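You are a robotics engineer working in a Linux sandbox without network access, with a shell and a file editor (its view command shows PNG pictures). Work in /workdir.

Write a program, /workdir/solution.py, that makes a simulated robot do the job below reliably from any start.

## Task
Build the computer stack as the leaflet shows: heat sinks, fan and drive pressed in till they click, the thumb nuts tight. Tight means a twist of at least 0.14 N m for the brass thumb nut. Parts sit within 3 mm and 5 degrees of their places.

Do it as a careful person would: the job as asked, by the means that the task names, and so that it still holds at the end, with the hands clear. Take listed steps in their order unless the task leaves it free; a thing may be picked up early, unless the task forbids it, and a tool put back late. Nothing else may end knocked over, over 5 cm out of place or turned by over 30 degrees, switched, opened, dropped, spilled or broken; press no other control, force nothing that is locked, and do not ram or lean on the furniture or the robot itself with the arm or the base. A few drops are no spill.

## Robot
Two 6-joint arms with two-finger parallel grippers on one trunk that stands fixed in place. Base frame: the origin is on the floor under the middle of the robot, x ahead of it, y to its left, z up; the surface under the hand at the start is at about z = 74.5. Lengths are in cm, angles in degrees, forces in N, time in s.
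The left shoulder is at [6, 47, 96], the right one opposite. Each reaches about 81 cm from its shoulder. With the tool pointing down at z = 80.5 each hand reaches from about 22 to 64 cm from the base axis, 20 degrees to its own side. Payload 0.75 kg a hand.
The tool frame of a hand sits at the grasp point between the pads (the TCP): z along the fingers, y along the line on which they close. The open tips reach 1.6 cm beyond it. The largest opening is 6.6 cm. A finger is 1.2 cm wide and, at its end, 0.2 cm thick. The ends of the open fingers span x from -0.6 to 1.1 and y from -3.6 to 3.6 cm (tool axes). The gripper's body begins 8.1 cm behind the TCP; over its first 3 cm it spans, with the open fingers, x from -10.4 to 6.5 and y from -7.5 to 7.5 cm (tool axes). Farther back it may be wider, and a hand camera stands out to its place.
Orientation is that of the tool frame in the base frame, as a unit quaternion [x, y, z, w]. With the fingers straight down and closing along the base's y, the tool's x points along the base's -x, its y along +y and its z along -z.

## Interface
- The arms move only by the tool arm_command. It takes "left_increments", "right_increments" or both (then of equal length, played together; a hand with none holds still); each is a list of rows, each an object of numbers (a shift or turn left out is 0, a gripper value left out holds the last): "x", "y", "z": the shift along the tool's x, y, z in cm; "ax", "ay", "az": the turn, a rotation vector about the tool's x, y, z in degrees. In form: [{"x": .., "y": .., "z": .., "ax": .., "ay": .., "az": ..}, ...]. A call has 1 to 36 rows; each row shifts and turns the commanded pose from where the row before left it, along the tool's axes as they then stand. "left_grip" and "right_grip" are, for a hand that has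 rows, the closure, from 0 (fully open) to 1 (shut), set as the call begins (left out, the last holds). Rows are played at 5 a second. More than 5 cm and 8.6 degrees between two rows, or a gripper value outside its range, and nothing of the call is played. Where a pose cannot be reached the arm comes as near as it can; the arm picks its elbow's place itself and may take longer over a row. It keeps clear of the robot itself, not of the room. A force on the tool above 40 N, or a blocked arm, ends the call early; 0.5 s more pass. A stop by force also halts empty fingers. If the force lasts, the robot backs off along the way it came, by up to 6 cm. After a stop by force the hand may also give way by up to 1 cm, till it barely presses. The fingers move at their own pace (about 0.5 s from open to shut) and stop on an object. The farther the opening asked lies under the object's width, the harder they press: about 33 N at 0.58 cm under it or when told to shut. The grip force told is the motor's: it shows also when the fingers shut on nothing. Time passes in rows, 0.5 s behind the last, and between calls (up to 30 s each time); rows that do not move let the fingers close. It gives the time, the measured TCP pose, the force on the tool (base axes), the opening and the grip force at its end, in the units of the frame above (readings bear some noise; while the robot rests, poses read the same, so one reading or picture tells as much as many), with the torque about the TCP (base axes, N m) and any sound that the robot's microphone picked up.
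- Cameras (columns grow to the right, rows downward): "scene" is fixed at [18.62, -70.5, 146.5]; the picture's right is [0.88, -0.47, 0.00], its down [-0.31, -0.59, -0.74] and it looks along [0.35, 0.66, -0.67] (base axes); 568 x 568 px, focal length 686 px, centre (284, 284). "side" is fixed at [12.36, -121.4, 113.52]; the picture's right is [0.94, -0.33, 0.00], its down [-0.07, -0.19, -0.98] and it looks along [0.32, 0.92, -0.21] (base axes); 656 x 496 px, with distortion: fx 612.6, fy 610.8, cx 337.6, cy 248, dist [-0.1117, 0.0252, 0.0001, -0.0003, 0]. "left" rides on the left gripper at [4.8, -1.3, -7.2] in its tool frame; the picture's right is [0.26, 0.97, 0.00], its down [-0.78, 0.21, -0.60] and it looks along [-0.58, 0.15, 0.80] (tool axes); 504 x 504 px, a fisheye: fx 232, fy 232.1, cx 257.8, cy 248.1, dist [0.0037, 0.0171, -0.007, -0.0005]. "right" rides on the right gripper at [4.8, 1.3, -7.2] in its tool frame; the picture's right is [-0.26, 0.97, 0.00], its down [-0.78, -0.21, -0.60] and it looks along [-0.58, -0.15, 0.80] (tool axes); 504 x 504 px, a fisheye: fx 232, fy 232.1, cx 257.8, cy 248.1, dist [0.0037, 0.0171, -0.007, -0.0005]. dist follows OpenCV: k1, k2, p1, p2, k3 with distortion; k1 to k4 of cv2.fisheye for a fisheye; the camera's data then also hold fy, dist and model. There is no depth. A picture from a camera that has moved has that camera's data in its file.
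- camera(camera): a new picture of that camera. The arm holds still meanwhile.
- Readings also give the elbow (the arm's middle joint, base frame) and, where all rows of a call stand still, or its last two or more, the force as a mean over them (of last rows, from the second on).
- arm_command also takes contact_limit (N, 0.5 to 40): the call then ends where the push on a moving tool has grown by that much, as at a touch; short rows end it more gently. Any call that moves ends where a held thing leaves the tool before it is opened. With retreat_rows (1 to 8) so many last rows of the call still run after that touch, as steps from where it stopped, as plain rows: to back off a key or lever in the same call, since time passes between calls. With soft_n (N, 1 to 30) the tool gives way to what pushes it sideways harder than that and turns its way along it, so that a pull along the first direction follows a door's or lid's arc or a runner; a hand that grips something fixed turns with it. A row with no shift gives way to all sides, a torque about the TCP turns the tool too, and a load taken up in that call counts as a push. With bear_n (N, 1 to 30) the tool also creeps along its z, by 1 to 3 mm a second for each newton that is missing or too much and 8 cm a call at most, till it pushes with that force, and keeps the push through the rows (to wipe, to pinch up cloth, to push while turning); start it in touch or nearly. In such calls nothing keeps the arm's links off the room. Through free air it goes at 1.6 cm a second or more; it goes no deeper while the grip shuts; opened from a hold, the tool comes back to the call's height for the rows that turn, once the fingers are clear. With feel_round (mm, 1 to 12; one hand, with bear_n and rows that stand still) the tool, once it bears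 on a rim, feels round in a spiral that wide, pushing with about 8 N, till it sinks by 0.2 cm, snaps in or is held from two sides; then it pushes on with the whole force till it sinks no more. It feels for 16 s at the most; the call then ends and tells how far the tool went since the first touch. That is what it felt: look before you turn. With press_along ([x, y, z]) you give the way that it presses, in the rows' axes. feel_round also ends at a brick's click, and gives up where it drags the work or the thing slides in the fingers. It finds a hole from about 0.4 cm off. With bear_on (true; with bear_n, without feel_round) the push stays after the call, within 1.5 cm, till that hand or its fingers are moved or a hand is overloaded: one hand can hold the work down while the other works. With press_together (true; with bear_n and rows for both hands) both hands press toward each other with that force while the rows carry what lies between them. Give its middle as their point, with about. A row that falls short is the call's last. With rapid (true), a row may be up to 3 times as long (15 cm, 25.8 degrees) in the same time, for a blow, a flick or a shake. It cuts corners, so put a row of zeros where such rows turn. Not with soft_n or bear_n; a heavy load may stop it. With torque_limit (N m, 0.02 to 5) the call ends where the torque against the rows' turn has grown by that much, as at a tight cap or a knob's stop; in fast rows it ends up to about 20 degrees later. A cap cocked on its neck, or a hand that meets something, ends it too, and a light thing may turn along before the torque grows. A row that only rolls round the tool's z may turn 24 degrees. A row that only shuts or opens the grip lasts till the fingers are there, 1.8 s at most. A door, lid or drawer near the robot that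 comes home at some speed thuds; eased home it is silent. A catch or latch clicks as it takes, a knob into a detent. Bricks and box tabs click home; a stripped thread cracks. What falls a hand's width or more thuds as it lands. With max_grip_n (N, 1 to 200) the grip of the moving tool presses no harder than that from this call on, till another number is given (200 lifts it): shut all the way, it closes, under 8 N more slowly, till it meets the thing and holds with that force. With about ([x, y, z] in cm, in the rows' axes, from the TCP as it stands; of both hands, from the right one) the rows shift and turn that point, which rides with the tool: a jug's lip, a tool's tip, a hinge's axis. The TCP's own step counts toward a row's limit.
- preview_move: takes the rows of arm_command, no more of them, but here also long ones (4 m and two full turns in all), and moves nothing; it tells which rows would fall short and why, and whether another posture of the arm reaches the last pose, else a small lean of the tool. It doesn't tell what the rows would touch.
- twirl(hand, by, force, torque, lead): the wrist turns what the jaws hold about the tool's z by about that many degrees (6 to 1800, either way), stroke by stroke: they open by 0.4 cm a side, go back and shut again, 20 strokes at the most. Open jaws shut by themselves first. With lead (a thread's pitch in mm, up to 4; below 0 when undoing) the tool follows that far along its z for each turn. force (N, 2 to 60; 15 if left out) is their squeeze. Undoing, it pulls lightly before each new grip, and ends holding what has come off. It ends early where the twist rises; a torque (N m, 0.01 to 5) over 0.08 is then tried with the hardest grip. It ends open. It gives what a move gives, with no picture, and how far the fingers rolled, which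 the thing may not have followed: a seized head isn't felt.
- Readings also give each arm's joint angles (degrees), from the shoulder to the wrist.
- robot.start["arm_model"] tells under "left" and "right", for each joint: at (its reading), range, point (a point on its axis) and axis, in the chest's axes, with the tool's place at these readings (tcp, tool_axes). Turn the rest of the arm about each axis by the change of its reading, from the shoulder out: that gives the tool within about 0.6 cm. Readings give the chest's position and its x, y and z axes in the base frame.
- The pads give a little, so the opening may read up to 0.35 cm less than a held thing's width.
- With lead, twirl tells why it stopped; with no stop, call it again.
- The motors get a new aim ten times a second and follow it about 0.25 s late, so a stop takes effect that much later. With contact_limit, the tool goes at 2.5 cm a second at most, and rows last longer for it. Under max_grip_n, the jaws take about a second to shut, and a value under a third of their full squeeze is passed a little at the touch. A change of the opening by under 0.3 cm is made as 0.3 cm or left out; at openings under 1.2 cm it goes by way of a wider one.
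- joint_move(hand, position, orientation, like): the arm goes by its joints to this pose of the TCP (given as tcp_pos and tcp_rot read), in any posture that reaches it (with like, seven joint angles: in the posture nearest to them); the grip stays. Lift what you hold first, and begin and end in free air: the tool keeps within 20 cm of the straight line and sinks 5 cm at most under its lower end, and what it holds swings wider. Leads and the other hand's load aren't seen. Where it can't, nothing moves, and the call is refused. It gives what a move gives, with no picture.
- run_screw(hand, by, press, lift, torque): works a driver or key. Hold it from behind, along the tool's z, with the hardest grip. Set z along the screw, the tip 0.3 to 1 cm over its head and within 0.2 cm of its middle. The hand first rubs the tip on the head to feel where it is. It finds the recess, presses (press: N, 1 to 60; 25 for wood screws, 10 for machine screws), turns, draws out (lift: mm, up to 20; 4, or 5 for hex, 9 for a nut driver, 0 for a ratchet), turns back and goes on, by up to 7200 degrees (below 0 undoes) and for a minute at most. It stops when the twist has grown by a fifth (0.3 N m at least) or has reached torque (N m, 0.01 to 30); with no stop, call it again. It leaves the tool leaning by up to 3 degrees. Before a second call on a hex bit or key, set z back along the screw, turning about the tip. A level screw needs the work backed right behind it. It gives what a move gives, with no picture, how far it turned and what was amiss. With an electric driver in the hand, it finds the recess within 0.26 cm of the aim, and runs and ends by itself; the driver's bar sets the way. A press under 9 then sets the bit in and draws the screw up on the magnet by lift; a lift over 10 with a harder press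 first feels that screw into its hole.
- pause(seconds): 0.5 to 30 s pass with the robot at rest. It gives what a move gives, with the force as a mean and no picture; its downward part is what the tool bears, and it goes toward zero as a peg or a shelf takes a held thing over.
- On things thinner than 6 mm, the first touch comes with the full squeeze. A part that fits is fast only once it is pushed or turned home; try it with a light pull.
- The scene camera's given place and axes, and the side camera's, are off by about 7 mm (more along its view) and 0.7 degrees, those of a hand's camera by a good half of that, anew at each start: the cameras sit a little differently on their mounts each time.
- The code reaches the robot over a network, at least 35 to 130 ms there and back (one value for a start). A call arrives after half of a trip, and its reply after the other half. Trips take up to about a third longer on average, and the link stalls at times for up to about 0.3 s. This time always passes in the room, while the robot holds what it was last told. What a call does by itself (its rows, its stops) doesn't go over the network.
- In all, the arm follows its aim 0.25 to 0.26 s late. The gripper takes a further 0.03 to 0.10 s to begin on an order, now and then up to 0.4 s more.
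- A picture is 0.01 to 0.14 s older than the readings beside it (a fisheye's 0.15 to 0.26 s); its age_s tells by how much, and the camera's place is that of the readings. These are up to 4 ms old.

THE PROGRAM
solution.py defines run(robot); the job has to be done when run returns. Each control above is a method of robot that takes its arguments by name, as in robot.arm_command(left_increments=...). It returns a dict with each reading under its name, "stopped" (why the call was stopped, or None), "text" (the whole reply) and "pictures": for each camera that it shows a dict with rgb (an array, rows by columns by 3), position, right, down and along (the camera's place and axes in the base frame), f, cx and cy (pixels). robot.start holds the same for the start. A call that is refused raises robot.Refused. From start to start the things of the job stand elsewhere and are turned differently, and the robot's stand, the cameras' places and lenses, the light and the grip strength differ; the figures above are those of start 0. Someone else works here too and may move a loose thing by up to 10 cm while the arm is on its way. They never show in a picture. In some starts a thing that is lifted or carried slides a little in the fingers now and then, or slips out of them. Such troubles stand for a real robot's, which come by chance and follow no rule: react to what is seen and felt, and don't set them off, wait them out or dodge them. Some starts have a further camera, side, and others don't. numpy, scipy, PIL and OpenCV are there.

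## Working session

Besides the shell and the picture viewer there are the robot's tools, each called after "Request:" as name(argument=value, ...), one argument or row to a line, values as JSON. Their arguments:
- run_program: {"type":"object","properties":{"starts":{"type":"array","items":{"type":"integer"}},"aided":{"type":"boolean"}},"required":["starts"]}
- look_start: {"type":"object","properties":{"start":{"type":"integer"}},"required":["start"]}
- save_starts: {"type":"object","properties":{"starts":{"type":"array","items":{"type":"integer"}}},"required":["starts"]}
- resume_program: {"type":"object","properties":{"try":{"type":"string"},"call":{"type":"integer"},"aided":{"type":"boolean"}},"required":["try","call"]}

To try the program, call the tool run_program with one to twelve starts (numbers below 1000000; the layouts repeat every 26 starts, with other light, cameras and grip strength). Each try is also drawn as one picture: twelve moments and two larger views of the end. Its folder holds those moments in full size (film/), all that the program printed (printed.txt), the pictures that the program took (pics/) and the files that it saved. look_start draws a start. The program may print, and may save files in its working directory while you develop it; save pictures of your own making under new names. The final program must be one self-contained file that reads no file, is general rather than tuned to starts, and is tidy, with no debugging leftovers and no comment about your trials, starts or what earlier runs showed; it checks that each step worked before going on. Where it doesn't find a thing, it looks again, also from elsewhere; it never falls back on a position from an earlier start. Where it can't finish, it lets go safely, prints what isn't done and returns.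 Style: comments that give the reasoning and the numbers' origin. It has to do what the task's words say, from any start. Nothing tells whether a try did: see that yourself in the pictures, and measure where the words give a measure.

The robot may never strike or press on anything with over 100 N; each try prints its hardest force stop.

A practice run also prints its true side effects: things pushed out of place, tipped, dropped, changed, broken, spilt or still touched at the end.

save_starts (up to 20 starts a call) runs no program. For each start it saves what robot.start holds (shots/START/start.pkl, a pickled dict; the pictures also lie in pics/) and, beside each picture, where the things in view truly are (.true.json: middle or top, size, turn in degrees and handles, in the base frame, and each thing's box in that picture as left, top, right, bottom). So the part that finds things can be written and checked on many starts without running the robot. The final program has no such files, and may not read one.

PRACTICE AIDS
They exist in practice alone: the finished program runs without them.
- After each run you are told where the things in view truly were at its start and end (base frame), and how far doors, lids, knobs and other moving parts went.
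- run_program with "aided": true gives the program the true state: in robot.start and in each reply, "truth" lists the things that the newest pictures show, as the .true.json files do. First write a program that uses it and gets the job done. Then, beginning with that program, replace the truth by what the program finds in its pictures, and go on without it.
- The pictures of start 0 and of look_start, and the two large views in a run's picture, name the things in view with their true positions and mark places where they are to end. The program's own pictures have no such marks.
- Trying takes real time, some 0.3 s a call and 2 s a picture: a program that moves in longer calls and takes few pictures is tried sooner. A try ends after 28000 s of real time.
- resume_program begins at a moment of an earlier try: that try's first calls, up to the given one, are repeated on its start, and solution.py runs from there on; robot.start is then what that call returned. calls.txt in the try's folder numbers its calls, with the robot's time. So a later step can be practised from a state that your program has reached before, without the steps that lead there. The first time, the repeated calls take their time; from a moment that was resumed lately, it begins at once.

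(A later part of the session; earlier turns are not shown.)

```bash
cd /workdir && cat src/j_job.py
```

```text
# ---------------------------------------------------------------------------
# The job
# ---------------------------------------------------------------------------

CLEAR = TABLE + OVER_POSTS + TIP + 0.7   # a height of the TCP with the fingers over the stack
ROLL_RANGE = 160                         # degrees either way, 15 short of the last joint's stops
TIGHT = 0.14 + 0.04                      # N m: the task's twist and the wrist's friction
AMPLY_TIGHT = 0.255                      # about where the whole frame begins to turn along
NUT_OPENING = 2.9                        # leaves 0.5 cm on either side of a nut


class Job(Hands):
    """Builds the stack step by step."""

    def __init__(self, robot):
        super().__init__(robot)
        self.snaps_before, self.nut_is_down = 0, False

    def prepare(self):
        """Brings the frame within upright reach, where it shuts no far part off."""
        scene, pulls = self.scene, 0
        for _ in range(20):
            frame = self.find(FRAME)
            grasps = {thing: best_grasp(scene, thing) for thing in scene.all_of(*SMALL_PARTS)
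                      if thing.misses < 2}
            lanes = NOWHERE.copy()
            for thing, grasp in grasps.items():
                freed = not grasp and best_grasp(scene, thing, but=[frame])
                if freed:
                    lanes |= lane(freed)
            pull, gaps = None, distances(lanes)
            if out_of_reach(frame.pose, self.builder) > 0 or in_lanes(frame.pose, gaps + 0.7):
                pull = plan_pull(scene, frame, gaps)
            stack = finished_stack(pull.end if pull else frame.pose)
            first = (pull.parts if pull else []) + [
                thing for thing, grasp in grasps.items()
                if grasp and not best_grasp(scene, thing, but=[frame], also=[stack])]
            NOTE("prepare", pull and (pull.way, pull.cost), [part.kind.name for part in first], lanes.any(), out_of_reach(frame.pose, self.builder))  #DEV
            if first:
                self.relay(first[0], lanes | (distances(pull.swept if pull else NOWHERE) < 1))
            elif pull:
                self.pull(frame, pull)
                pulls += 1
                if pulls % 5 == 0:
                    # That many pulls hint at something on the map that isn't there.
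                    self.survey()
            else:
                return

    def pull(self, frame, pull):
        """Pulls the frame by a post, 9 cm at the most, and looks where it has got to."""
        arm, scene, grasp = self.builder, self.scene, pull.grasp
        self.take_turn(arm)
        hold = inverse(frame.pose) @ grasp.tool
        self.travel(arm, at_height(grasp.tool, CLEAR), grasp.opening)
        self.confirm_frame(self.look(arm), frame)
        tool = frame.pose @ hold
        self.go(arm, at_height(tool, TABLE + POST_TOP + TIP + 0.5), step=1.0, learn=0.6)
        self.go(arm, tool, step=1.5, learn=0)
        arm.grip(0)
        before = arm.tool
        if arm.opening > 0.15:
            arm.move(shift(*pull.way * min(1, 9 / length(pull.way))) @ tool, step=0.7, learn=0)
        gone = arm.tool[:3, 3] - before[:3, 3]
        self.release(arm, grasp.opening, CLEAR - tool[2, 3])
        frame.pose = pulled(frame.pose, apply(hold, (PAD_X, 0, TIP))[:2], gone * (1, 1, 0))
        scene.map.loosen(frame, spread([0.8, 0.8, 0], [0, 0, 7]))
        expected = frame.pose  #DEV
        self.confirm_frame(self.look_at(frame.middle), frame)
        NOTE("pulled", gone, to_twist(inverse(expected) @ frame.pose))  #DEV

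    def confirm_frame(self, view, frame):
        if not self.scene.confirm(view, frame):
            raise Trouble("the frame isn't where it was")

    def touched(self, frame):
        """The frame stands loose, so each touch may have shifted it a little."""
        self.scene.map.loosen(frame, spread([0.12, 0.12, 0], [0, 0, 0.8]))

    def fetch(self, kind, place):
        """Gets a part into the building hand, by way of the table where need be."""
        for _ in range(6):
            arm = self.pick(self.find(kind), place=place)
            if arm is self.builder and arm.load.sits_well:
                return
            self.set_down(arm)
        raise Trouble(f"the {kind.name} couldn't be taken upright")

    def sight(self, frame, seat):
        """Looks at the frame and the held part, and returns the tool's pose with that seated."""
        arm, view = self.builder, self.look(self.builder)
        self.scene.update(view, reach=24)
        if frame.misses or frame not in self.scene.map.things:
            raise Trouble("the frame isn't where it was")
        if not (arm.load.inspect(view) and arm.load.sits_well):
            raise Trouble(f"the {arm.load.kind.name} has slid in the fingers")
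        return frame.pose @ seat @ inverse(arm.load.pose)

    def insert(self, frame, place, entry):
        """Lowers the held part into its place, and returns the tool's pose there."""
        arm, kind = self.builder, self.builder.load.kind
        option = best_seat(arm, arm.load, frame, place, Obstacles(self.scene))
        if option is None:
            raise Trouble(f"the {kind.name} can't be brought to its place as it is held")
        NOTE("seat", kind.name, option.cost)  #DEV
        above, depth = shift(z=OVER_POSTS - place[2]), entry - place[2]
        lookout = above @ option.tool
        if kind in BOARDS:
            # A board hides what is under it, so the frame is looked at from beside it.
            lookout = min((shift(*side * lookout[:3, 1] * (1, 1, 0)) @ lookout
                           for side in (-11, 11)), key=lambda where: length(arm.wrist(where)))
        self.travel(arm, lookout)
        tool = self.sight(frame, option.seat)
        if kind is NUT:
            # It goes on with the wrist wound back, so that the first stroke is a long one.
            spin = pose(about_z(ROLL_RANGE - arm.posture(tool)[5] / DEG))
            option.seat = option.seat @ spin
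            tool = frame.pose @ option.seat @ inverse(arm.load.pose)
        if kind in BOARDS or entry < POST_TOP:
            self.go(arm, above @ tool, step=2.5)
        for attempt in range(7):
            if attempt or kind not in SPACERS:
                self.go(arm, shift(z=depth + 1.0) @ tool, step=1.5, learn=0.3 * (not attempt))
                tool = self.sight(frame, option.seat)
            # After two misses the aim circles round, in case the pictures mislead.
            aim = shift(*about_z(137 * attempt) @ (0.03 * attempt * (attempt > 1), 0, 0)) @ tool
            self.settle(arm, shift(z=depth + 0.25) @ aim, 0.07)
            if self.lower(aim, depth):
                return aim
            self.touched(frame)
        self.go(arm, shift(z=depth + 1.0) @ tool, step=1.5, learn=0)
        raise Trouble(f"the {kind.name} doesn't go into its place")

    def lower(self, tool, depth):
        """Goes down in stages, as long as the part follows. Returns whether it is down."""
        arm, kind = self.builder, self.builder.load.kind
        # The tool ends up to 0.15 cm from its aim; a part that is caught on a post or on a rim
        # holds it at least 0.25 cm higher. Parts that snap rest on their clips, 0.15 cm high
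        # at the most, and a nut rests on its thread.
        stages = [(depth - 0.9, 0.28), (depth - 1.6, 0.5), (0.05, 0.5)] if depth > 2 else [
            (0, {MAIN: 0.17, PANEL: 0.17, SMALL_SINK: 0.2, NUT: 0.5}.get(kind, 0.3))]
        for height, allowed in stages:
            self.go(arm, shift(z=height) @ tool, step=0.35 if height > depth - 1 else 0.9,
                    push=5 * (not height), learn=0)
            if kind is PANEL:
                self.wiggle(tool)
            NOTE("gap", kind.name, arm.tool[2, 3] - tool[2, 3] - height, allowed)  #DEV
            if arm.tool[2, 3] - tool[2, 3] > height + allowed:
                return False
        return True

    def wiggle(self, tool):
        """Rocks the held panel to and fro, since one end may be caught on the posts' shoulders.

        Sideways the arm gives by 0.3 cm a newton, so these are gentle nudges.
        """
        arm = self.builder
        panel, hold = shift(z=-0.15) @ tool @ arm.load.pose, inverse(arm.load.pose)
        nudges = [(2.5, 0, 0), (-2.5, 0, 0), (0, 0.5, 0), (0, -0.5, 0), (0, 0, 0.5), (0, 0, -0.5),
                  (1.5, 0, 0), (-1.5, 0, 0), (0, 0, 0)]
        self.go(arm, *[panel @ pose(about_z(yaw), (x, y, 0)) @ hold
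                       for yaw, x, y in nudges for _ in range(2)], step=0.7, learn=0)

    def put_in(self, index):
        """Fetches a step's part and leaves it in its place. A nut is given its first turn."""
        arm, (kind, place, entry) = self.builder, STEPS[index]
        self.fetch(kind, place)
        frame = self.find(FRAME)
        self.take_turn(arm)
        self.snaps_before, self.nut_is_down = self.link.snaps, False
        self.insert(frame, place, entry)
        self.touched(frame)
        self.scene.set_built(index + 1)
        if kind is NUT:
            arm.load = None
            self.stroke()
        self.release(arm, max(arm.opening + 1.0, NUT_OPENING * (kind is NUT)),
                     CLEAR - arm.tool[2, 3])
        arm.grip(FULL_OPENING)

    def check_seat(self, index):
        """Looks for a step's part in its place and returns its pose. Else it is sought again."""
        kind, place, _ = STEPS[index]
        frame = self.find(FRAME)
        for yaw in (None, 0, 120, -120):
            if yaw is None:
                view = self.look(self.builder)
                if not self.scene.confirm(view, frame):
                    continue
            else:
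                view = self.look_at(frame.middle, yaw)
                self.confirm_frame(view, frame)
            in_camera, others = inverse(view.camera) @ frame.pose, frame_model()
            for other, at, _ in STEPS[:index]:
                others.include(other.model, *at, weight=0)
            fit = Fit(view.picture, slots_model() if kind is PANEL else kind.model,
                      in_camera @ shift(*place), spread(0.15, 1.5), [(others, in_camera)]).search()
            NOTE("check", kind.name, fit)  #DEV
            if fit.support > 0.35:
                # A board that lies flat shows no corner more than 0.12 cm high.
                rise = fit.twist[2] + np.abs(fit.twist[[4, 3]]) @ kind.size[:2] / 2
                if kind in BOARDS and rise > 0.17:
                    self.take_back(index, view.camera @ fit.pose, "is caught above its place")
                return view.camera @ fit.pose
        self.scene.set_built(index)
        self.hints[kind] = frame.middle
        raise Trouble(f"the {kind.name} isn't in its place")

    def take_back(self, index, where, fault):
        """Counts a part that sits badly as loose again, so that it is put in anew."""
        kind = STEPS[index][0]
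        self.scene.set_built(index)
        self.scene.upset.add(kind)
        self.scene.map.add(Thing(kind, kind.model, where), spread(0.1, 1))
        raise Trouble(f"the {kind.name} {fault}")

    def press_home(self, index):
        """Presses on a part's top with the fingers' ends, ever harder, until it snaps."""
        arm, (kind, place, _), frame = self.builder, STEPS[index], self.find(FRAME)
        option = best_option(presses(arm, frame, kind, place), Obstacles(self.scene), 200)
        if option is None:
            raise Trouble(f"the {kind.name} can't be reached to press it")
        self.take_turn(arm)
        self.travel(arm, at_height(option.tool, CLEAR), option.opening)
        self.go(arm, shift(z=0.6) @ option.tool, step=1.5, learn=0.6)
        self.go(arm, shift(z=-0.2) @ option.tool, step=0.3, learn=0)
        # A snap takes up to 30 N. The reading holds 3 N of friction, and 40 N stop the arm.
        for push in range(6, 70, 5):
            done = arm.move(shift(z=-0.4) @ option.tool, step=0.3, push=push, learn=0)
            NOTE("gap", "press", arm.tool[:3, 3] - option.tool[:3, 3], push, arm.reading("force"))  #DEV
            if self.link.snaps > self.snaps_before or arm.reading("force")[2] > 34 or not done:
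                break
        self.go(arm, at_height(option.tool, CLEAR), step=1.5, learn=0)
        self.touched(frame)

    def take_nut(self, nut, offset):
        """Winds the wrist back and shuts the fingers on a nut that is on its post.

        The nut comes to lie offset cm from the wrist's axis. Returns where it is.
        """
        arm = self.builder
        arm.move(arm.tool, learn=0)
        arm.roll(arm.reading("joint angles")[-1] - ROLL_RANGE, 23, opening=NUT_OPENING)
        view = self.look(arm)
        # The last push may have turned the whole frame a little.
        fit = max((Fit(view.picture, NUT.model, inverse(view.camera) @ shift(*nut),
                       spread([doubt, doubt, 0.07], 0.5)).search() for doubt in (0.2, 0.6)),
                  key=lambda fit: fit.support)
        NOTE("check", "nut", fit)  #DEV
        # A blurred nut still has a support of 0.3, whereas an empty place has about 0.12.
        if fit.support < 0.22:
            raise Trouble("the thumb nut isn't between the fingers")
        nut = np.r_[(view.camera @ fit.pose)[:2, 3], nut[2]]
        # The fingers' ends stay midway between the panel and the nut's top.
        rotation = tool_rotation(heading(arm.tool[:3, 0]) + 180)
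        tool = pose(rotation, nut + (0.55 + TIP) * UP - offset * rotation[:, 0])
        for _ in range(4):
            if length((arm.tool - tool)[:3, 3] * (1, 1, 0.7)) < 0.11:
                break
            arm.move(tool, step=0.7, learn=0.3)
        NOTE("centred", nut, apply(inverse(arm.tool), nut))  #DEV
        arm.grip(0)
        self.check_nut_held()
        return nut

    def check_nut_held(self):
        if self.builder.opening < NUT.size[0] - 0.4:
            raise Trouble("the thumb nut slipped out of the fingers")

    def stroke(self):
        """Turns the nut as far as the wrist goes. Returns whether it ran freely all the way."""
        arm = self.builder
        done = arm.roll(arm.reading("joint angles")[-1] + ROLL_RANGE, 20, feed=0.1,
                        torque_limit=0.1)
        NOTE("gap", "roll", arm.tool[:3, 3], arm.reading("joint angles")[-1], arm.reading("wrist_torque")[2], arm.opening)  #DEV
        return done

    def wrench(self):
        """Turns on by up to 40 degrees about the pads' middle. Returns the highest twist read."""
        arm, twists = self.builder, []
        while len(twists) < 4 and max(twists, default=0) < AMPLY_TIGHT:
            arm.roll(10, 5, pivot=PAD_X)
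            self.check_nut_held()
            twists.append(arm.reading("wrist_torque")[2])
        NOTE("gap", "wrench", np.array(twists), arm.tool[:3, 3], arm.opening)  #DEV
        return max(twists)

    def turn_home(self, nut):
        """Runs a nut down in long strokes, and tightens it in short ones.

        The fingers slip on the knurl at 0.15 to 0.3 N m, by the grip's strength, so they can't
        strip the thread. Each new hold winds it a little tighter, whereas a longer slip would
        roll the nut out of them.
        """
        twists = []
        for strokes in range(20):
            if not self.nut_is_down:
                # Each stroke takes the nut 0.45 mm down the 3 mm of thread.
                rest = max(0.25 - 0.045 * strokes, 0) * UP
                nut = self.take_nut(nut + rest, 0.06) - rest
                self.nut_is_down, twists = not self.stroke(), []
                self.check_nut_held()
                continue
            nut = self.take_nut(nut, PAD_X)
            twists.append(self.wrench())
            if sum(int(twist > TIGHT) + int(twist > AMPLY_TIGHT) for twist in twists) >= 4:
                return
            self.nut_is_down = len(twists) < 2 or max(twists[-2:]) > TIGHT - 0.06
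        raise Trouble("the thumb nut doesn't get tight")

    def screw_down(self, index):
        arm, frame = self.builder, self.find(FRAME)
        nut = apply(frame.pose, STEPS[index][1])
        self.take_turn(arm)
        wound = arm.posture(pose(DOWN, nut + (0.55 + TIP) * UP))
        wound[5] = ROLL_RANGE * DEG
        tool = arm.forward(wound)[0]
        self.travel(arm, at_height(tool, CLEAR), NUT_OPENING)
        self.go(arm, shift(z=1.2) @ tool, step=1.0, learn=0.6)
        try:
            self.turn_home(nut)
        finally:
            self.release(arm, NUT_OPENING, CLEAR - arm.tool[2, 3])
            self.scene.map.loosen(frame, NUDGE)
            arm.synchronise()
            arm.grip(FULL_OPENING)

    def do_step(self, index):
        kind = STEPS[index][0]
        if self.scene.built == index:
            if (not index or out_of_reach(self.find(FRAME).pose, self.builder) > 1.0
                    or not best_grasp(self.scene, self.find(kind))):
                self.prepare()
            self.put_in(index)
        self.check_seat(index)
        if kind in SNAPPING and self.link.snaps == self.snaps_before:
            self.press_home(index)
            if self.link.snaps == self.snaps_before:
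                self.take_back(index, self.check_seat(index), "didn't click")
        if kind is NUT:
            self.screw_down(index)
            self.check_seat(index)

    def empty_hands(self):
        for arm in self.arms:
            if arm.load:
                self.set_down(arm)

    def attempt(self, name, action, *arguments):
        """Tries an action with empty hands, ten times at the most. Returns whether it worked."""
        for tries in range(10):
            try:
                self.empty_hands()
                if tries % 4 == 3 and action == self.do_step:
                    # So many setbacks hint at something that is wrong on the map.
                    self.survey()
                action(*arguments)
                return True
            except Trouble as trouble:
                print(f"{name}: {trouble}")
                NOTE("trouble", str(trouble))  #DEV
        return False

    def build(self, done=0):
        ready = self.attempt("waking", self.wake) and self.attempt("looking round", self.survey)
        self.carry_on(ready, done)  #DEV
    def carry_on(self, ready, done):  #DEV
        while ready and done < len(STEPS):
            NOTE("step", self, done)  #DEV
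            ready = self.attempt(STEPS[done][0].name, self.do_step, done)
            done += ready
        NOTE("step", self, done)  #DEV
        NOTE("audit", self, done)  #DEV
        for arm in self.arms:
            self.attempt("parking", self.park, arm)
        if done < len(STEPS):
            print("not done:", ", ".join(kind.name for kind, _, _ in STEPS[done:]))


def run(robot):
    Job(robot).build()
```

```bash
cd /workdir && cat src/i_hands.py src/g_scene.py
```

```text
# ---------------------------------------------------------------------------
# Looking, taking and setting down
# ---------------------------------------------------------------------------

# Places of the TCP from which the cameras see all of the work place past the fingers:
# x, y and the lean. At 21.5 cm over the table a picture covers 28 x 55 cm.
LOOKOUTS = {
    "left": [(35, 10, 0), (35, 37, 0), (45, 34, 0), (55, 36, 10), (55, 12, 16), (44, 10, 0)],
    "right": [(35, -8, 0), (35, -26, 0), (45, -22, 0), (55, -25, 14), (53, -8, 18)]}
LOOKOUT_HEIGHT = 96.0
PARKING = {"left": (24, 44, 100), "right": (24, -38, 100)}


class Hands:
    """The two arms, working one at a time in the scene."""

    def __init__(self, robot):
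        self.link = Link(robot)
        self.arms = [Arm(self.link, hand) for hand in ("left", "right")]
        self.builder, self.active = self.arms[0], None
        self.scene = Scene(self.arms)
        self.rounds = 0
        self.hints = {}   # for a kind, the place round which a missing one should be sought

    def wake(self):
        """Finds where each camera sits by its own fingers, against the bare table."""
        for arm in self.arms:
            arm.synchronise()
            self.park(arm)
        for arm in self.arms[::-1]:
            self.take_turn(arm)
            for x, y, lean in LOOKOUTS[arm.hand]:
                self.travel(arm, pose(tool_rotation(0, lean), (x, y, LOOKOUT_HEIGHT)))
                fit = Fit(Picture(self.link.shot(arm.hand)), finger_model(arm.opening),
                          inverse(arm.mount), spread(0.45, 0.3)).search()
                NOTE("track", "fingers", fit, True)  #DEV
                if fit.support > 0.6:
                    arm.mount = inverse(fit.pose)
                    break

    def park(self, arm):
        self.travel(arm, pose(DOWN, PARKING[arm.hand]))

    def take_turn(self, arm):
        if self.active not in (arm, None):
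            self.park(self.active)
        self.active = arm

    def look(self, arm):
        return View(arm, self.link.shot(arm.hand))

    def look_at(self, place, yaw=0, height=13, beyond=2):
        """A view of a place from above, with the hand turned by yaw from its usual way."""
        arm = self.builder
        if length((place - arm.shoulder)[:2]) > UPRIGHT_REACH + 6:
            arm = min(self.arms, key=lambda arm: length(place - arm.shoulder))
        yaw += heading(place - arm.shoulder)
        self.take_turn(arm)
        self.travel(arm, pose(tool_rotation(yaw), (*place[:2], TABLE + height)
                              + about_z(yaw) @ (beyond, 0, 0)), FULL_OPENING)
        return self.look(arm)

    def search(self, place, wanted):
        """Looks round a place from up to three sides, for as long as something is wanted.

        The views slant by 22 degrees, because straight below the camera brass glares white.
        """
        for yaw in (0, 110, -110):
            if wanted():
                self.scene.update(self.look_at(place, yaw, height=17, beyond=-5), search=True)

    def survey(self):
        """Looks over the whole work place, each time from slightly different places."""
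        aside = about_z(137 * self.rounds) @ (3.0 * (self.rounds > 0), 0, 0)
        self.rounds += 1
        scene, views = self.scene, []
        for arm in sorted(self.arms, key=lambda arm: arm is not self.active):
            self.take_turn(arm)
            for x, y, lean in LOOKOUTS[arm.hand]:
                place = np.minimum((x, y, LOOKOUT_HEIGHT) + aside, (55, 99, 99))
                self.travel(arm, pose(tool_rotation(0, lean), place), FULL_OPENING)
                views.append(self.look(arm))
        scene.take_in(views)
        for patch in scene.floor.patches():
            self.search(patch, lambda: at_cells(scene.floor.heights, patch) > 0
                        and any(map(scene.lacks, SMALL_PARTS)))

    def follow_hints(self):
        """Searches round the places where things have gone missing."""
        if self.scene.frame_is_lost():
            self.hints[FRAME] = self.scene.frame_was
        while self.hints:
            kind, place = self.hints.popitem()
            self.search(place, lambda: self.scene.lacks(kind))

    def find(self, kind):
        """A loose thing of this kind, the one that is taken most easily."""
        def effort(thing):
            grasp = best_grasp(self.scene, thing) if kind.count > 1 else None
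            return 10 * (thing.misses + thing.setbacks) + (grasp.cost if grasp else 100)

        self.follow_hints()
        for _ in range(3):
            things = [thing for thing in self.scene.all_of(kind) if thing.misses < 2]
            if things:
                return min(things, key=effort)
            self.scene.upset.add(kind)
            self.survey()
        raise Trouble(f"no {kind.name} can be seen")

    def travel(self, arm, target, opening=None):
        """Goes up as far as needed, across and down. A load is kept, and carried low."""
        start, opening = arm.tool, None if arm.load else opening
        if self.scene.floor is None:
            height = LOOKOUT_HEIGHT - 1
        else:
            obstacles = Obstacles(self.scene)
            points = np.vstack([hand_points(arm.opening), hand_points(opening or arm.opening),
                                load_points(arm.load)])
            # A spacer that someone has moved, or a frame gone missing, may stand anywhere.
            unseen = (FRAME if self.scene.lacks(FRAME) else LONG_SPACER).size[2] + 0.5
            tools = [start] + [arm.forward(joints)[0] for _, joints
                               in arm.path(arm.joints, arm.within_reach(target), 1.5)]
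            height = max(max(obstacles.safe_height(tool, points),
                             TABLE + unseen - (points @ tool[2, :3]).min()) for tool in tools)
        stops = [at_height(where, height) for where in (start, target)
                 if where[2, 3] < height - 0.2]
        if opening and opening > arm.opening + 0.3 and start[2, 3] < height - 0.2:
            self.go(arm, stops.pop(0))
        self.go(arm, *stops, target, opening=opening)

    def go(self, arm, *targets, **how):
        """A move that must neither be stopped nor lose the load."""
        done = arm.move(*targets, **how)
        if arm.load and arm.opening < arm.load.width - 0.5:
            kind, arm.load = arm.load.kind, None
            self.hints[kind] = arm.tool[:3, 3]
            self.scene.upset.add(kind)
            self.recover(arm)
            raise Trouble(f"the {kind.name} slipped out of the fingers")
        if not done:
            self.recover(arm)
            raise Trouble("the arm was stopped")

    def recover(self, arm):
        """Rises straight up after a stop."""
        arm.move(shift(z=max(87 - arm.tool[2, 3], 1)) @ arm.tool, step=2.0, learn=0)
        arm.synchronise()

    def settle(self, arm, target, tolerance):
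        """Comes down to a target in free air until the tool stands closely over it."""
        corners = np.vstack([(PAD_X, 0, TIP), load_points(arm.load)])
        for tries, above in enumerate((0.3, 0, 0, 0, 0)):
            self.go(arm, shift(z=above) @ target, step=1.0, learn=0.6)
            misses = apply(arm.tool, corners) - apply(target, corners)
            if not above and np.linalg.norm(misses[:, :2], axis=1).max() < tolerance:
                break
        NOTE("settle", tries, np.linalg.norm(misses[:, :2], axis=1).max(), misses[0])  #DEV

    def plan_grasp(self, thing, keep_out, place=None, near=None):
        """The best grasp. Where there is none, a neighbour that is in the way is moved first."""
        scene = self.scene
        grasp = best_grasp(scene, thing, keep_out, near=near, place=place)
        if grasp:
            return grasp
        thing.setbacks += 1
        for other in sorted(scene.all_of(MAIN, *SMALL_PARTS),
                            key=lambda other: length(other.middle - thing.middle))[:5]:
            freed = other is not thing and best_grasp(scene, thing, but=[other], place=place)
            if freed and best_grasp(scene, other):
                self.relay(other, keep_out | lane(freed))
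                raise Trouble(f"the {other.kind.name} was in the way")
        raise Trouble(f"the {thing.kind.name} can't be reached")

    def approach(self, thing, keep_out, place):
        """Hovers over a thing and looks at it closely. Returns the grasp."""
        scene = self.scene
        if thing.kind in SMALL_PARTS:
            # Only views from several sides tell whether it stands on the table or higher.
            self.search(thing.middle, lambda: thing in scene.map.things
                        and scene.map.height_doubt(thing) > 0.1)
        grasp = self.plan_grasp(thing, keep_out, place)
        for _ in range(3):
            arm, planned = grasp.arm, grasp.tool
            self.take_turn(arm)
            hover = Obstacles(scene).safe_height(planned, hand_points(FULL_OPENING))
            self.travel(arm, at_height(planned, max(hover, planned[2, 3] + 3)), FULL_OPENING)
            if not scene.confirm(self.look(arm), thing):
                self.hints[thing.kind] = thing.middle
                raise Trouble(f"the {thing.kind.name} isn't where it was")
            # The same grasp is kept if it is nearly as good, as it was just measured in it.
            grasp = self.plan_grasp(thing, keep_out, place, near=planned)
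            if grasp.arm is arm and turn_between(planned, grasp.tool) < 20:
                return grasp
        raise Trouble(f"no grasp of the {thing.kind.name} holds good on a closer look")

    def pick(self, thing, keep_out=NOWHERE, place=None):
        """Takes a thing and lifts it clear. Returns the arm that holds it."""
        grasp, kind = self.approach(thing, keep_out, place), thing.kind
        arm, up = grasp.arm, thing.pose[:3, 2] if kind in BOARDS else UP
        thing.tried.append(grasp.tool)
        NOTE("grasp", arm.hand, kind.name, thing.middle, grasp.cost, angle_between(grasp.tool[:3, 2], -UP))  #DEV
        if kind in (ADDON, PANEL):
            self.settle(arm, shift(*up * 1.05) @ grasp.tool, 0.1)
        else:
            top = kind.size[2] - GRIP_HEIGHT[kind] if thing.upright else thing.height / 2 + 0.3
            over = shift(*up * (top + 0.4)) @ grasp.tool
            self.go(arm, at_height(over, arm.tool[2, 3]), opening=grasp.opening, learn=0.6)
            self.go(arm, over, step=1.5, learn=0.6)
        # Friction may hold the arm 0.6 cm short. If it stays high, a finger stands on the thing.
        # Fingers that are to skim the table are lowered until they touch it.
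        for lower in (0, 0.2, 0.4)[int(tip_height(grasp.tool, grasp.opening) < 0.12):]:
            self.go(arm, shift(z=-lower) @ grasp.tool, step=0.6, learn=0)
            down = arm.tool[2, 3] - grasp.tool[2, 3] < 0.2
            if down:
                break
        before = arm.tool  #DEV
        if down:
            arm.grip(0)
        NOTE("closed", arm.opening, grasp.width, to_twist(inverse(before) @ arm.tool), down)  #DEV
        if not (down and 0.5 * grasp.width < arm.opening < grasp.width + 0.5):
            arm.grip(grasp.opening)
            thing.setbacks += 1
            self.scene.upset.add(kind)
            self.recover(arm)
            raise Trouble(f"the fingers missed the {kind.name}")
        self.scene.map.remove(thing)
        arm.load = Load(thing, inverse(arm.tool) @ thing.pose, arm.opening)
        self.go(arm, shift(z=2.5) @ grasp.tool, step=1.2, learn=0)
        arm.load.inspect(self.look(arm))
        if kind is MAIN:
            # It may have been leaning on a part, and hiding it.
            self.hints |= {other: thing.middle for other in SMALL_PARTS if self.scene.lacks(other)}
        return arm

    def release(self, arm, opening, rise):
        """Takes the load off the arm's springs, opens the fingers and rises."""
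        arm.move(arm.tool, learn=0)
        arm.load, where = None, arm.tool
        arm.grip(min(opening, FULL_OPENING))
        arm.move(shift(z=rise) @ where, step=1.5, learn=0)

    def resting_place(self, arm, keep_out):
        """The best place for the held thing, or None if it has to go back where it came from."""
        if self.scene.frame_is_lost():
            self.follow_hints()
            self.take_turn(arm)
        # A long board is taken much better from the rack than from the bare table.
        if arm.load.kind in (ADDON, PANEL):
            return None
        return best_resting_place(self.scene, arm, keep_out) or best_resting_place(self.scene, arm)

    def set_down(self, arm, keep_out=NOWHERE):
        """Sets the held thing on free table where the building arm can take it."""
        scene, load, seen = self.scene, arm.load, None
        self.take_turn(arm)
        for _ in range(3):
            spot = self.resting_place(arm, keep_out)
            tool = spot.tool if spot else load.origin.pose @ inverse(load.pose)
            place = tool @ load.pose
            if seen is not None and length((place - seen)[:3, 3]) < 3:
                break
            self.travel(arm, shift(z=3.6) @ tool)
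            view, seen = self.look(arm), place
            load.inspect(view)
            scene.update(view, search=True, reach=24)
        NOTE("rest", arm.hand, load.kind.name, place[:3, 3], spot and spot.cost)  #DEV
        self.travel(arm, shift(z=3.6) @ tool)
        self.go(arm, shift(z=0.6) @ tool, step=1.5, learn=0.6)
        self.go(arm, shift(z=-0.05) @ tool, step=0.3, learn=0)
        if arm.tool[2, 3] > tool[2, 3] + 0.5:
            scene.floor.block(place[:3, 3])
            self.recover(arm)
            raise Trouble(f"the {load.kind.name} doesn't come down on the table")
        moved = (arm.tool @ load.pose - place)[:3, 3]
        self.release(arm, arm.opening + PLAY, 3.5)
        if spot:
            scene.map.add(Thing(load.kind, load.model, shift(*moved[:2]) @ place),
                          spread([0.4, 0.4, 0.02], [0.2, 0.2, 6]))
        else:
            scene.map.add(load.origin, spread([0.4, 0.4, 0.1], [1, 1, 4]))

    def relay(self, thing, keep_out):
        self.set_down(self.pick(thing, keep_out), keep_out)
        if thing.kind is MAIN:
            # Only now does it show what the board was resting on.
            self.scene.update(self.look_at(thing.middle), search=True)
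# ---------------------------------------------------------------------------
# The scene: the table's top and the things on it
# ---------------------------------------------------------------------------

CELL = 0.25
GRID = np.dstack([*np.meshgrid(np.arange(16, 92, CELL), np.arange(-56, 72, CELL))])
NOWHERE = np.zeros(GRID.shape[:2], bool)
NUDGE = spread([0.6, 0.6, 0.02], [0.1, 0.1, 5])


def cells(points):
    return (np.asarray(points)[..., :2] - GRID[0, 0]) / CELL


def at_cells(layer, points):
    index = np.clip(np.rint(cells(points)), 0, np.array(layer.shape[1::-1]) - 1).astype(int)
    return layer[index[..., 1], index[..., 0]]


def raise_heights(heights, model, where):
    """Enters a model's solids into a layer of heights above the table."""
    for corners in model.corners():
        corners = apply(where, corners)
        first = np.maximum(np.floor(cells(corners).min(0)), 0).astype(int)
        last = np.ceil(cells(corners).max(0)).astype(int) + 1
        window = heights[first[1]:max(last[1], 0), first[0]:max(last[0], 0)]
        if window.size:
            inside = fill_hull(np.zeros(window.shape, np.uint8), cells(corners) - first)
            np.maximum(window, inside * (corners[:, 2].max() - TABLE), out=window)
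    return heights


def footprint(thing):
    return raise_heights(np.zeros(NOWHERE.shape, np.float32), thing.model, thing.pose) > 0


class Floor:
    """Where the table is bare, how far this work place reaches and what else stands on it."""

    def __init__(self, views, things):
        bare, white, yellow = np.zeros((3, *GRID.shape[:2]), bool)
        for overhead in map(Overhead, views):
            bare |= self.on_grid(overhead, overhead.bare)
            white |= self.on_grid(overhead, overhead.grey & (overhead.value > 1.2))
            yellow |= self.on_grid(overhead, overhead.classes["warm"])
        leaflet = self._leaflet(bare, white)
        # Yellow tape bounds the work place. It ends 2.5 cm short of the table's edge.
        pieces = ndimage.label(opened(bare & ~yellow & (leaflet == 0), 1.6 / CELL))[0]
        before_robot = pieces[np.abs(GRID - (38, 5)).max(-1) < 12]
        own = np.isin(pieces, before_robot[before_robot > 0])
        own = fill_hull(np.zeros(own.shape, np.uint8), cells(GRID[own])) > 0
        self.top = fill_hull(np.zeros(own.shape, np.uint8), cells(GRID[pieces > 0])) > 0
        self.top &= ~grown(~self.top, 0.5 / CELL)
        self.station = grown(own, 3.5 / CELL) & (leaflet < 1)
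        for thing in things:
            if thing.on_table:
                bare |= grown(footprint(thing), 1.0 / CELL)
        # Whatever else covers the table is the rack or the peg plate, 1.5 cm high at most.
        covered = opened(~np.where(own, bare, closed(bare | yellow, 0.75 / CELL)), 0.3 / CELL)
        # The robot keeps its hands off its stand, up to x = 18.5 and 9.8 cm over the table.
        stand = 9.8 * (GRID[..., 0] < 18.5)
        self.own, self.heights = own, np.max([1.5 * covered, leaflet, stand], 0).astype(np.float32)

    def clear(self, area):
        """Frees an area that has turned out to hold nothing but things of the map."""
        self.heights[area & (self.heights == 1.5)] = 0

    def block(self, place):
        """Enters something unknown that has been felt at a place."""
        near = np.linalg.norm(GRID - place[:2], axis=-1) < 1.5
        self.heights[near] = np.maximum(self.heights[near], 1.6)

    def shows(self, place, eye):
        """Whether a place of this work place is in sight. The leaflet's drawings pass for parts."""
        ray = np.linspace(place, eye, 40)
        behind = at_cells(self.heights, ray) > np.maximum(ray[:, 2] - TABLE, 2)
        return at_cells(self.station, place) and not behind.any()

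    def patches(self):
        """The middles of covered areas that have the size of a small part."""
        labels, count = ndimage.label((self.heights > 0) & self.station)
        areas = [GRID[labels == label] for label in range(1, count + 1)]
        return [np.r_[area.mean(0), TABLE] for area in areas if 1 < len(area) * CELL ** 2 < 30]

    @staticmethod
    def on_grid(overhead, layer):
        source = overhead.pixels(np.dstack([GRID, np.full(GRID.shape[:2], TABLE)]))
        return cv2.remap(layer.astype(np.uint8), source.astype(np.float32), None,
                         cv2.INTER_NEAREST) > 0

    @staticmethod
    def _leaflet(bare, white):
        """The heights of the leaflet: 42 cm wide and 28 high, rising at up to 70 degrees.

        Its foot is the line with bare table before it and white paper behind it.
        """
        offsets = np.dstack([*np.meshgrid(*[np.arange(-92, 93) * CELL] * 2)])
        best = (-np.inf,)
        for yaw in np.arange(-40, 41, 2.5):
            depth, across = (offsets @ about_z(yaw)[:2, :2]).transpose(2, 0, 1)
            before, behind = ((np.abs(across) < 21) & (np.abs(depth - middle) < 0.75)
                              for middle in (-0.75, 0.75))
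            score = sum(cv2.filter2D(layer.astype(np.float32), -1, kernel.astype(np.float32),
                                     borderType=cv2.BORDER_CONSTANT)
                        for layer, kernel in ((bare, before - 1.0 * behind), (white, behind)))
            score[GRID[..., 0] < 45] = 0
            best = max(best, (score.max(), yaw, score.argmax()))
        _, yaw, cell = best
        depth, across = ((GRID - GRID.reshape(-1, 2)[cell]) @ about_z(yaw)[:2, :2]).T
        return (np.clip(2.7 * (depth + 0.3), 0, 28) * (np.abs(across) < 23)).T


class Scene:
    """Keeps the map up to date from the views."""

    def __init__(self, arms):
        self.map, self.floor = Map(arms), None
        self.models = {kind: kind.model for kind in KINDS}
        self.frame_was = None       # its middle, as it was last known
        self.upset = set(SPACERS)   # the kinds of which one may have fallen over
        self.set_built(0)

    def set_built(self, count):
        """Takes the parts of so many steps into the frame's model."""
        self.built, self.models[FRAME] = count, frame_model()
        self.loose = {kind: kind.count for kind in KINDS}
        for kind, place, _ in STEPS[:count]:
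            self.models[FRAME].include(kind.model, *place)
            self.loose[kind] -= 1
        for frame in self.all_of(FRAME):
            frame.model = self.models[FRAME]

    def all_of(self, *kinds):
        return [thing for thing in self.map.things if thing.kind in kinds]

    def lacks(self, kind):
        """Whether a loose thing of this kind isn't on the map."""
        return sum(not thing.misses for thing in self.all_of(kind)) < self.loose[kind]

    def frame_is_lost(self):
        return self.frame_was is not None and self.lacks(FRAME)

    def covers(self, view, place, radius, but=None):
        """The things that may hide some of a ball from the camera."""
        eye = view.camera[:3, 3]
        found = [(view.load.model, view.tool @ view.load.pose)] if view.load else []
        for thing in self.map.things:
            share = np.clip((thing.middle - eye) @ unit(place - eye), 0, length(place - eye))
            gap = length(eye + share * unit(place - eye) - thing.middle)
            if thing is not but and gap < radius + thing.radius:
                found.append((thing.model, thing.pose))
        return found

    def track(self, view, thing):
        """Finds a known thing again. Returns None if too little of it can show in the view."""
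        covers = self.covers(view, thing.middle, thing.radius, thing)
        # The boards have 0.45 mm of play on the posts, which passes for a tilt of the frame.
        play = spread(0, [0.3, 0.3, 0]) * (thing.kind is FRAME and self.built > 0)
        fit = self.map.fit(view, thing, covers, play)
        sighting = fit.sighting()[0]
        if sighting.weights.sum() < min(0.5 * sighting.whole, 70):
            return None
        fit.search()
        found = fit.support > (0.35 if thing.kind is NUT else 0.42) and fit.surprise < 16
        if not found or fit.support < 0.6:
            # It may have been nudged, which mustn't be taken for an error of the arm.
            wider = self.map.fit(view, thing, covers, play + NUDGE).search()
            if wider.support > (fit.support + 0.1 if found else 0.55) and (
                    wider.surprise < (40 if thing.kind is FRAME else 16)):
                self.map.loosen(thing, NUDGE)
                fit, found = wider, True
                NOTE("nudged", thing.kind.name, fit, fit.twist)  #DEV
        NOTE("track", thing.kind.name, fit, found)  #DEV
        if found:
            self.map.accept(view, thing, fit)
        thing.misses = 0 if found else thing.misses + 1
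        if found and thing.kind in self.upset & set(TUMBLED) and length(fit.pose[:3, 3]) < 18:
            self._check_side(view, thing, covers)
        return bool(found)

    def _check_side(self, view, thing, covers):
        """A part that has fallen may rest on another side than it seemed from afar."""
        where = other_side_up(view, thing, covers)
        if where is not None:
            NOTE("flipped", thing.kind.name, upward(thing.pose), upward(where))  #DEV
            doubt = spread([0.3, 0.3, self.map.height_doubt(thing)], [0.2, 0.2, 5])
            self.map.remove(thing)
            thing.pose = where
            self.map.add(thing, doubt)

    def update(self, view, search=False, reach=40):
        """Tracks the things in view, the large first, as they correct the camera's pose best.

        If one is missing, or on request, the view is searched for things not on the map.
        """
        eye = view.camera[:3, 3]
        for frame in self.all_of(FRAME):
            self.frame_was = frame.middle
        for thing in sorted(self.map.things, key=lambda thing: -thing.radius):
            if length(thing.middle - eye) < reach and self.track(view, thing) is False:
                search = True
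        if search:
            self.discover(view)

    def confirm(self, view, thing):
        """Whether a close view shows the thing about where the map has it."""
        thing.misses += 1
        self.update(view, reach=max(24, length(thing.middle - view.camera[:3, 3]) + 1))
        return not thing.misses and thing in self.map.things

    def _forget(self, overhead):
        """A missed thing stays an obstacle until its place is seen bare or it is found anew."""
        for thing in [thing for thing in self.map.things if thing.misses]:
            shape = overhead.silhouette(thing.model, thing.pose)
            if not self.lacks(thing.kind) or (
                    np.count_nonzero(overhead.bare & shape) > 0.75 * np.count_nonzero(shape)):
                self.map.remove(thing)

    def discover(self, view):
        """Adds the things to the map that the view shows and the map lacks."""
        overhead = Overhead(view, self.floor)
        hidden = np.zeros_like(overhead.free)
        for thing in self.map.things:
            if not thing.misses:
                hidden |= overhead.silhouette(thing.model, thing.pose)
        if view.load:
            hidden |= overhead.silhouette(view.load.model, view.tool @ view.load.pose)
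        for kind in KINDS:
            if not self.loose[kind] or (kind.count == 1 and not self.lacks(kind)):
                continue
            upset = kind in self.upset
            for blob in overhead.blobs(kind, grown(hidden, 0.2 * overhead.scale), upset):
                place = overhead.places(blob.hull.mean(0), 1.0)
                if not self.floor.shows(place, overhead.eye):
                    continue
                visible = overhead.free & ~hidden
                fit = recognise(kind, self.models[kind], blob, visible, upset)
                if fit is None:
                    continue
                where = overhead.camera @ fit.pose
                overlap = blob.overlap(kind.model, where, visible)
                NOTE("new", kind.name, fit, overlap, blob.hue, where[:3, 3])  #DEV
                # Shadows that pass for parts reach about 0.55 in support and 0.65 in overlap.
                if fit.support < (max(0.5, 1.35 - overlap) if kind in SMALL_PARTS else 0.55):
                    continue
                hidden |= overhead.silhouette(fit.model, where)
                if fit.expected > 0.7 * fit.sighting()[0].whole:
                    self._enter(view, overhead, kind, fit)
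                    if kind.count == 1:
                        break
        self._forget(overhead)
        self.floor.clear(Floor.on_grid(overhead, overhead.bare))

    def _enter(self, view, overhead, kind, fit):
        """Puts a newly found thing on the map, resting as it must."""
        where, eye = view.camera @ fit.pose, view.camera[:3, 3]
        shape = overhead.silhouette(kind.model, overhead.camera @ fit.pose)
        foot = overhead.pixels((overhead.camera @ fit.pose)[:3, 3])
        ring = cv2.circle(np.zeros(shape.shape, np.uint8), np.rint(foot).astype(int).tolist(),
                          round((length(kind.size[:2]) / 2 + 0.8) * overhead.scale), 1, -1) > 0
        ring &= overhead.free & ~grown(shape, 0.5 * overhead.scale)
        share = np.count_nonzero(overhead.bare & ring) / max(ring.sum(), 1)
        NOTE("ring", kind.name, share)  #DEV
        thing, up = Thing(kind, self.models[kind], where), upward(where)
        thing.found_from = eye
        if kind is MAIN or angle_between((overhead.camera @ fit.guess)[:3, :3] @ up, UP) > 5:
            # It may lean on anything.
            doubt = spread([3, 3, 1], 15)
        else:
            # The height that it rests on, and how sure that is. With little bare table round its
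            # foot, a part may stand on the peg plate (0.6 cm high) or just beside it.
            level, unsure = (RACK, 0.8) if kind in BOARDS else (0, 0.02) if (
                kind is FRAME or share > 0.7) else (0.6, 0.2) if share < 0.05 else (0.3, 0.3)
            ray, drop = thing.middle - eye, TABLE + level + thing.height / 2 - eye[2]
            thing.pose = kind.placed(swing(where[:3, :3] @ up, UP) @ where[:3, :3],
                                     eye + ray * drop / ray[2])
            tilt = 3.0 if kind in BOARDS else 0.2
            doubt = spread([3, 3, unsure], [tilt, tilt, 15])
        for lost in [lost for lost in self.map.things if lost.misses]:
            if (lost.kind is kind or lost.kind in SMALL_PARTS) and (
                    length(lost.middle - thing.middle) < 1.5):
                self.map.remove(lost)
        self.map.add(thing, doubt)
        again = self.map.fit(view, thing)
        again.twist = to_twist(inverse(again.guess) @ fit.pose)
        self.map.accept(view, thing, again.refine())
        if thing.on_table:
            self.floor.clear(grown(footprint(thing), 1.0 / CELL))

    def take_in(self, views):
        """Maps the table and everything on it from a round of views."""
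        self.floor = Floor(views, [])
        for view in views:
            self.update(view, search=True)
            view.picture.gradients.clear()
        # The things have shown how the arms err, so the floor now comes out truer.
        self.floor = Floor(views, self.map.things)
        for thing in list(self.map.things):
            if not self.floor.shows(thing.middle, thing.found_from):
                self.map.remove(thing)
```

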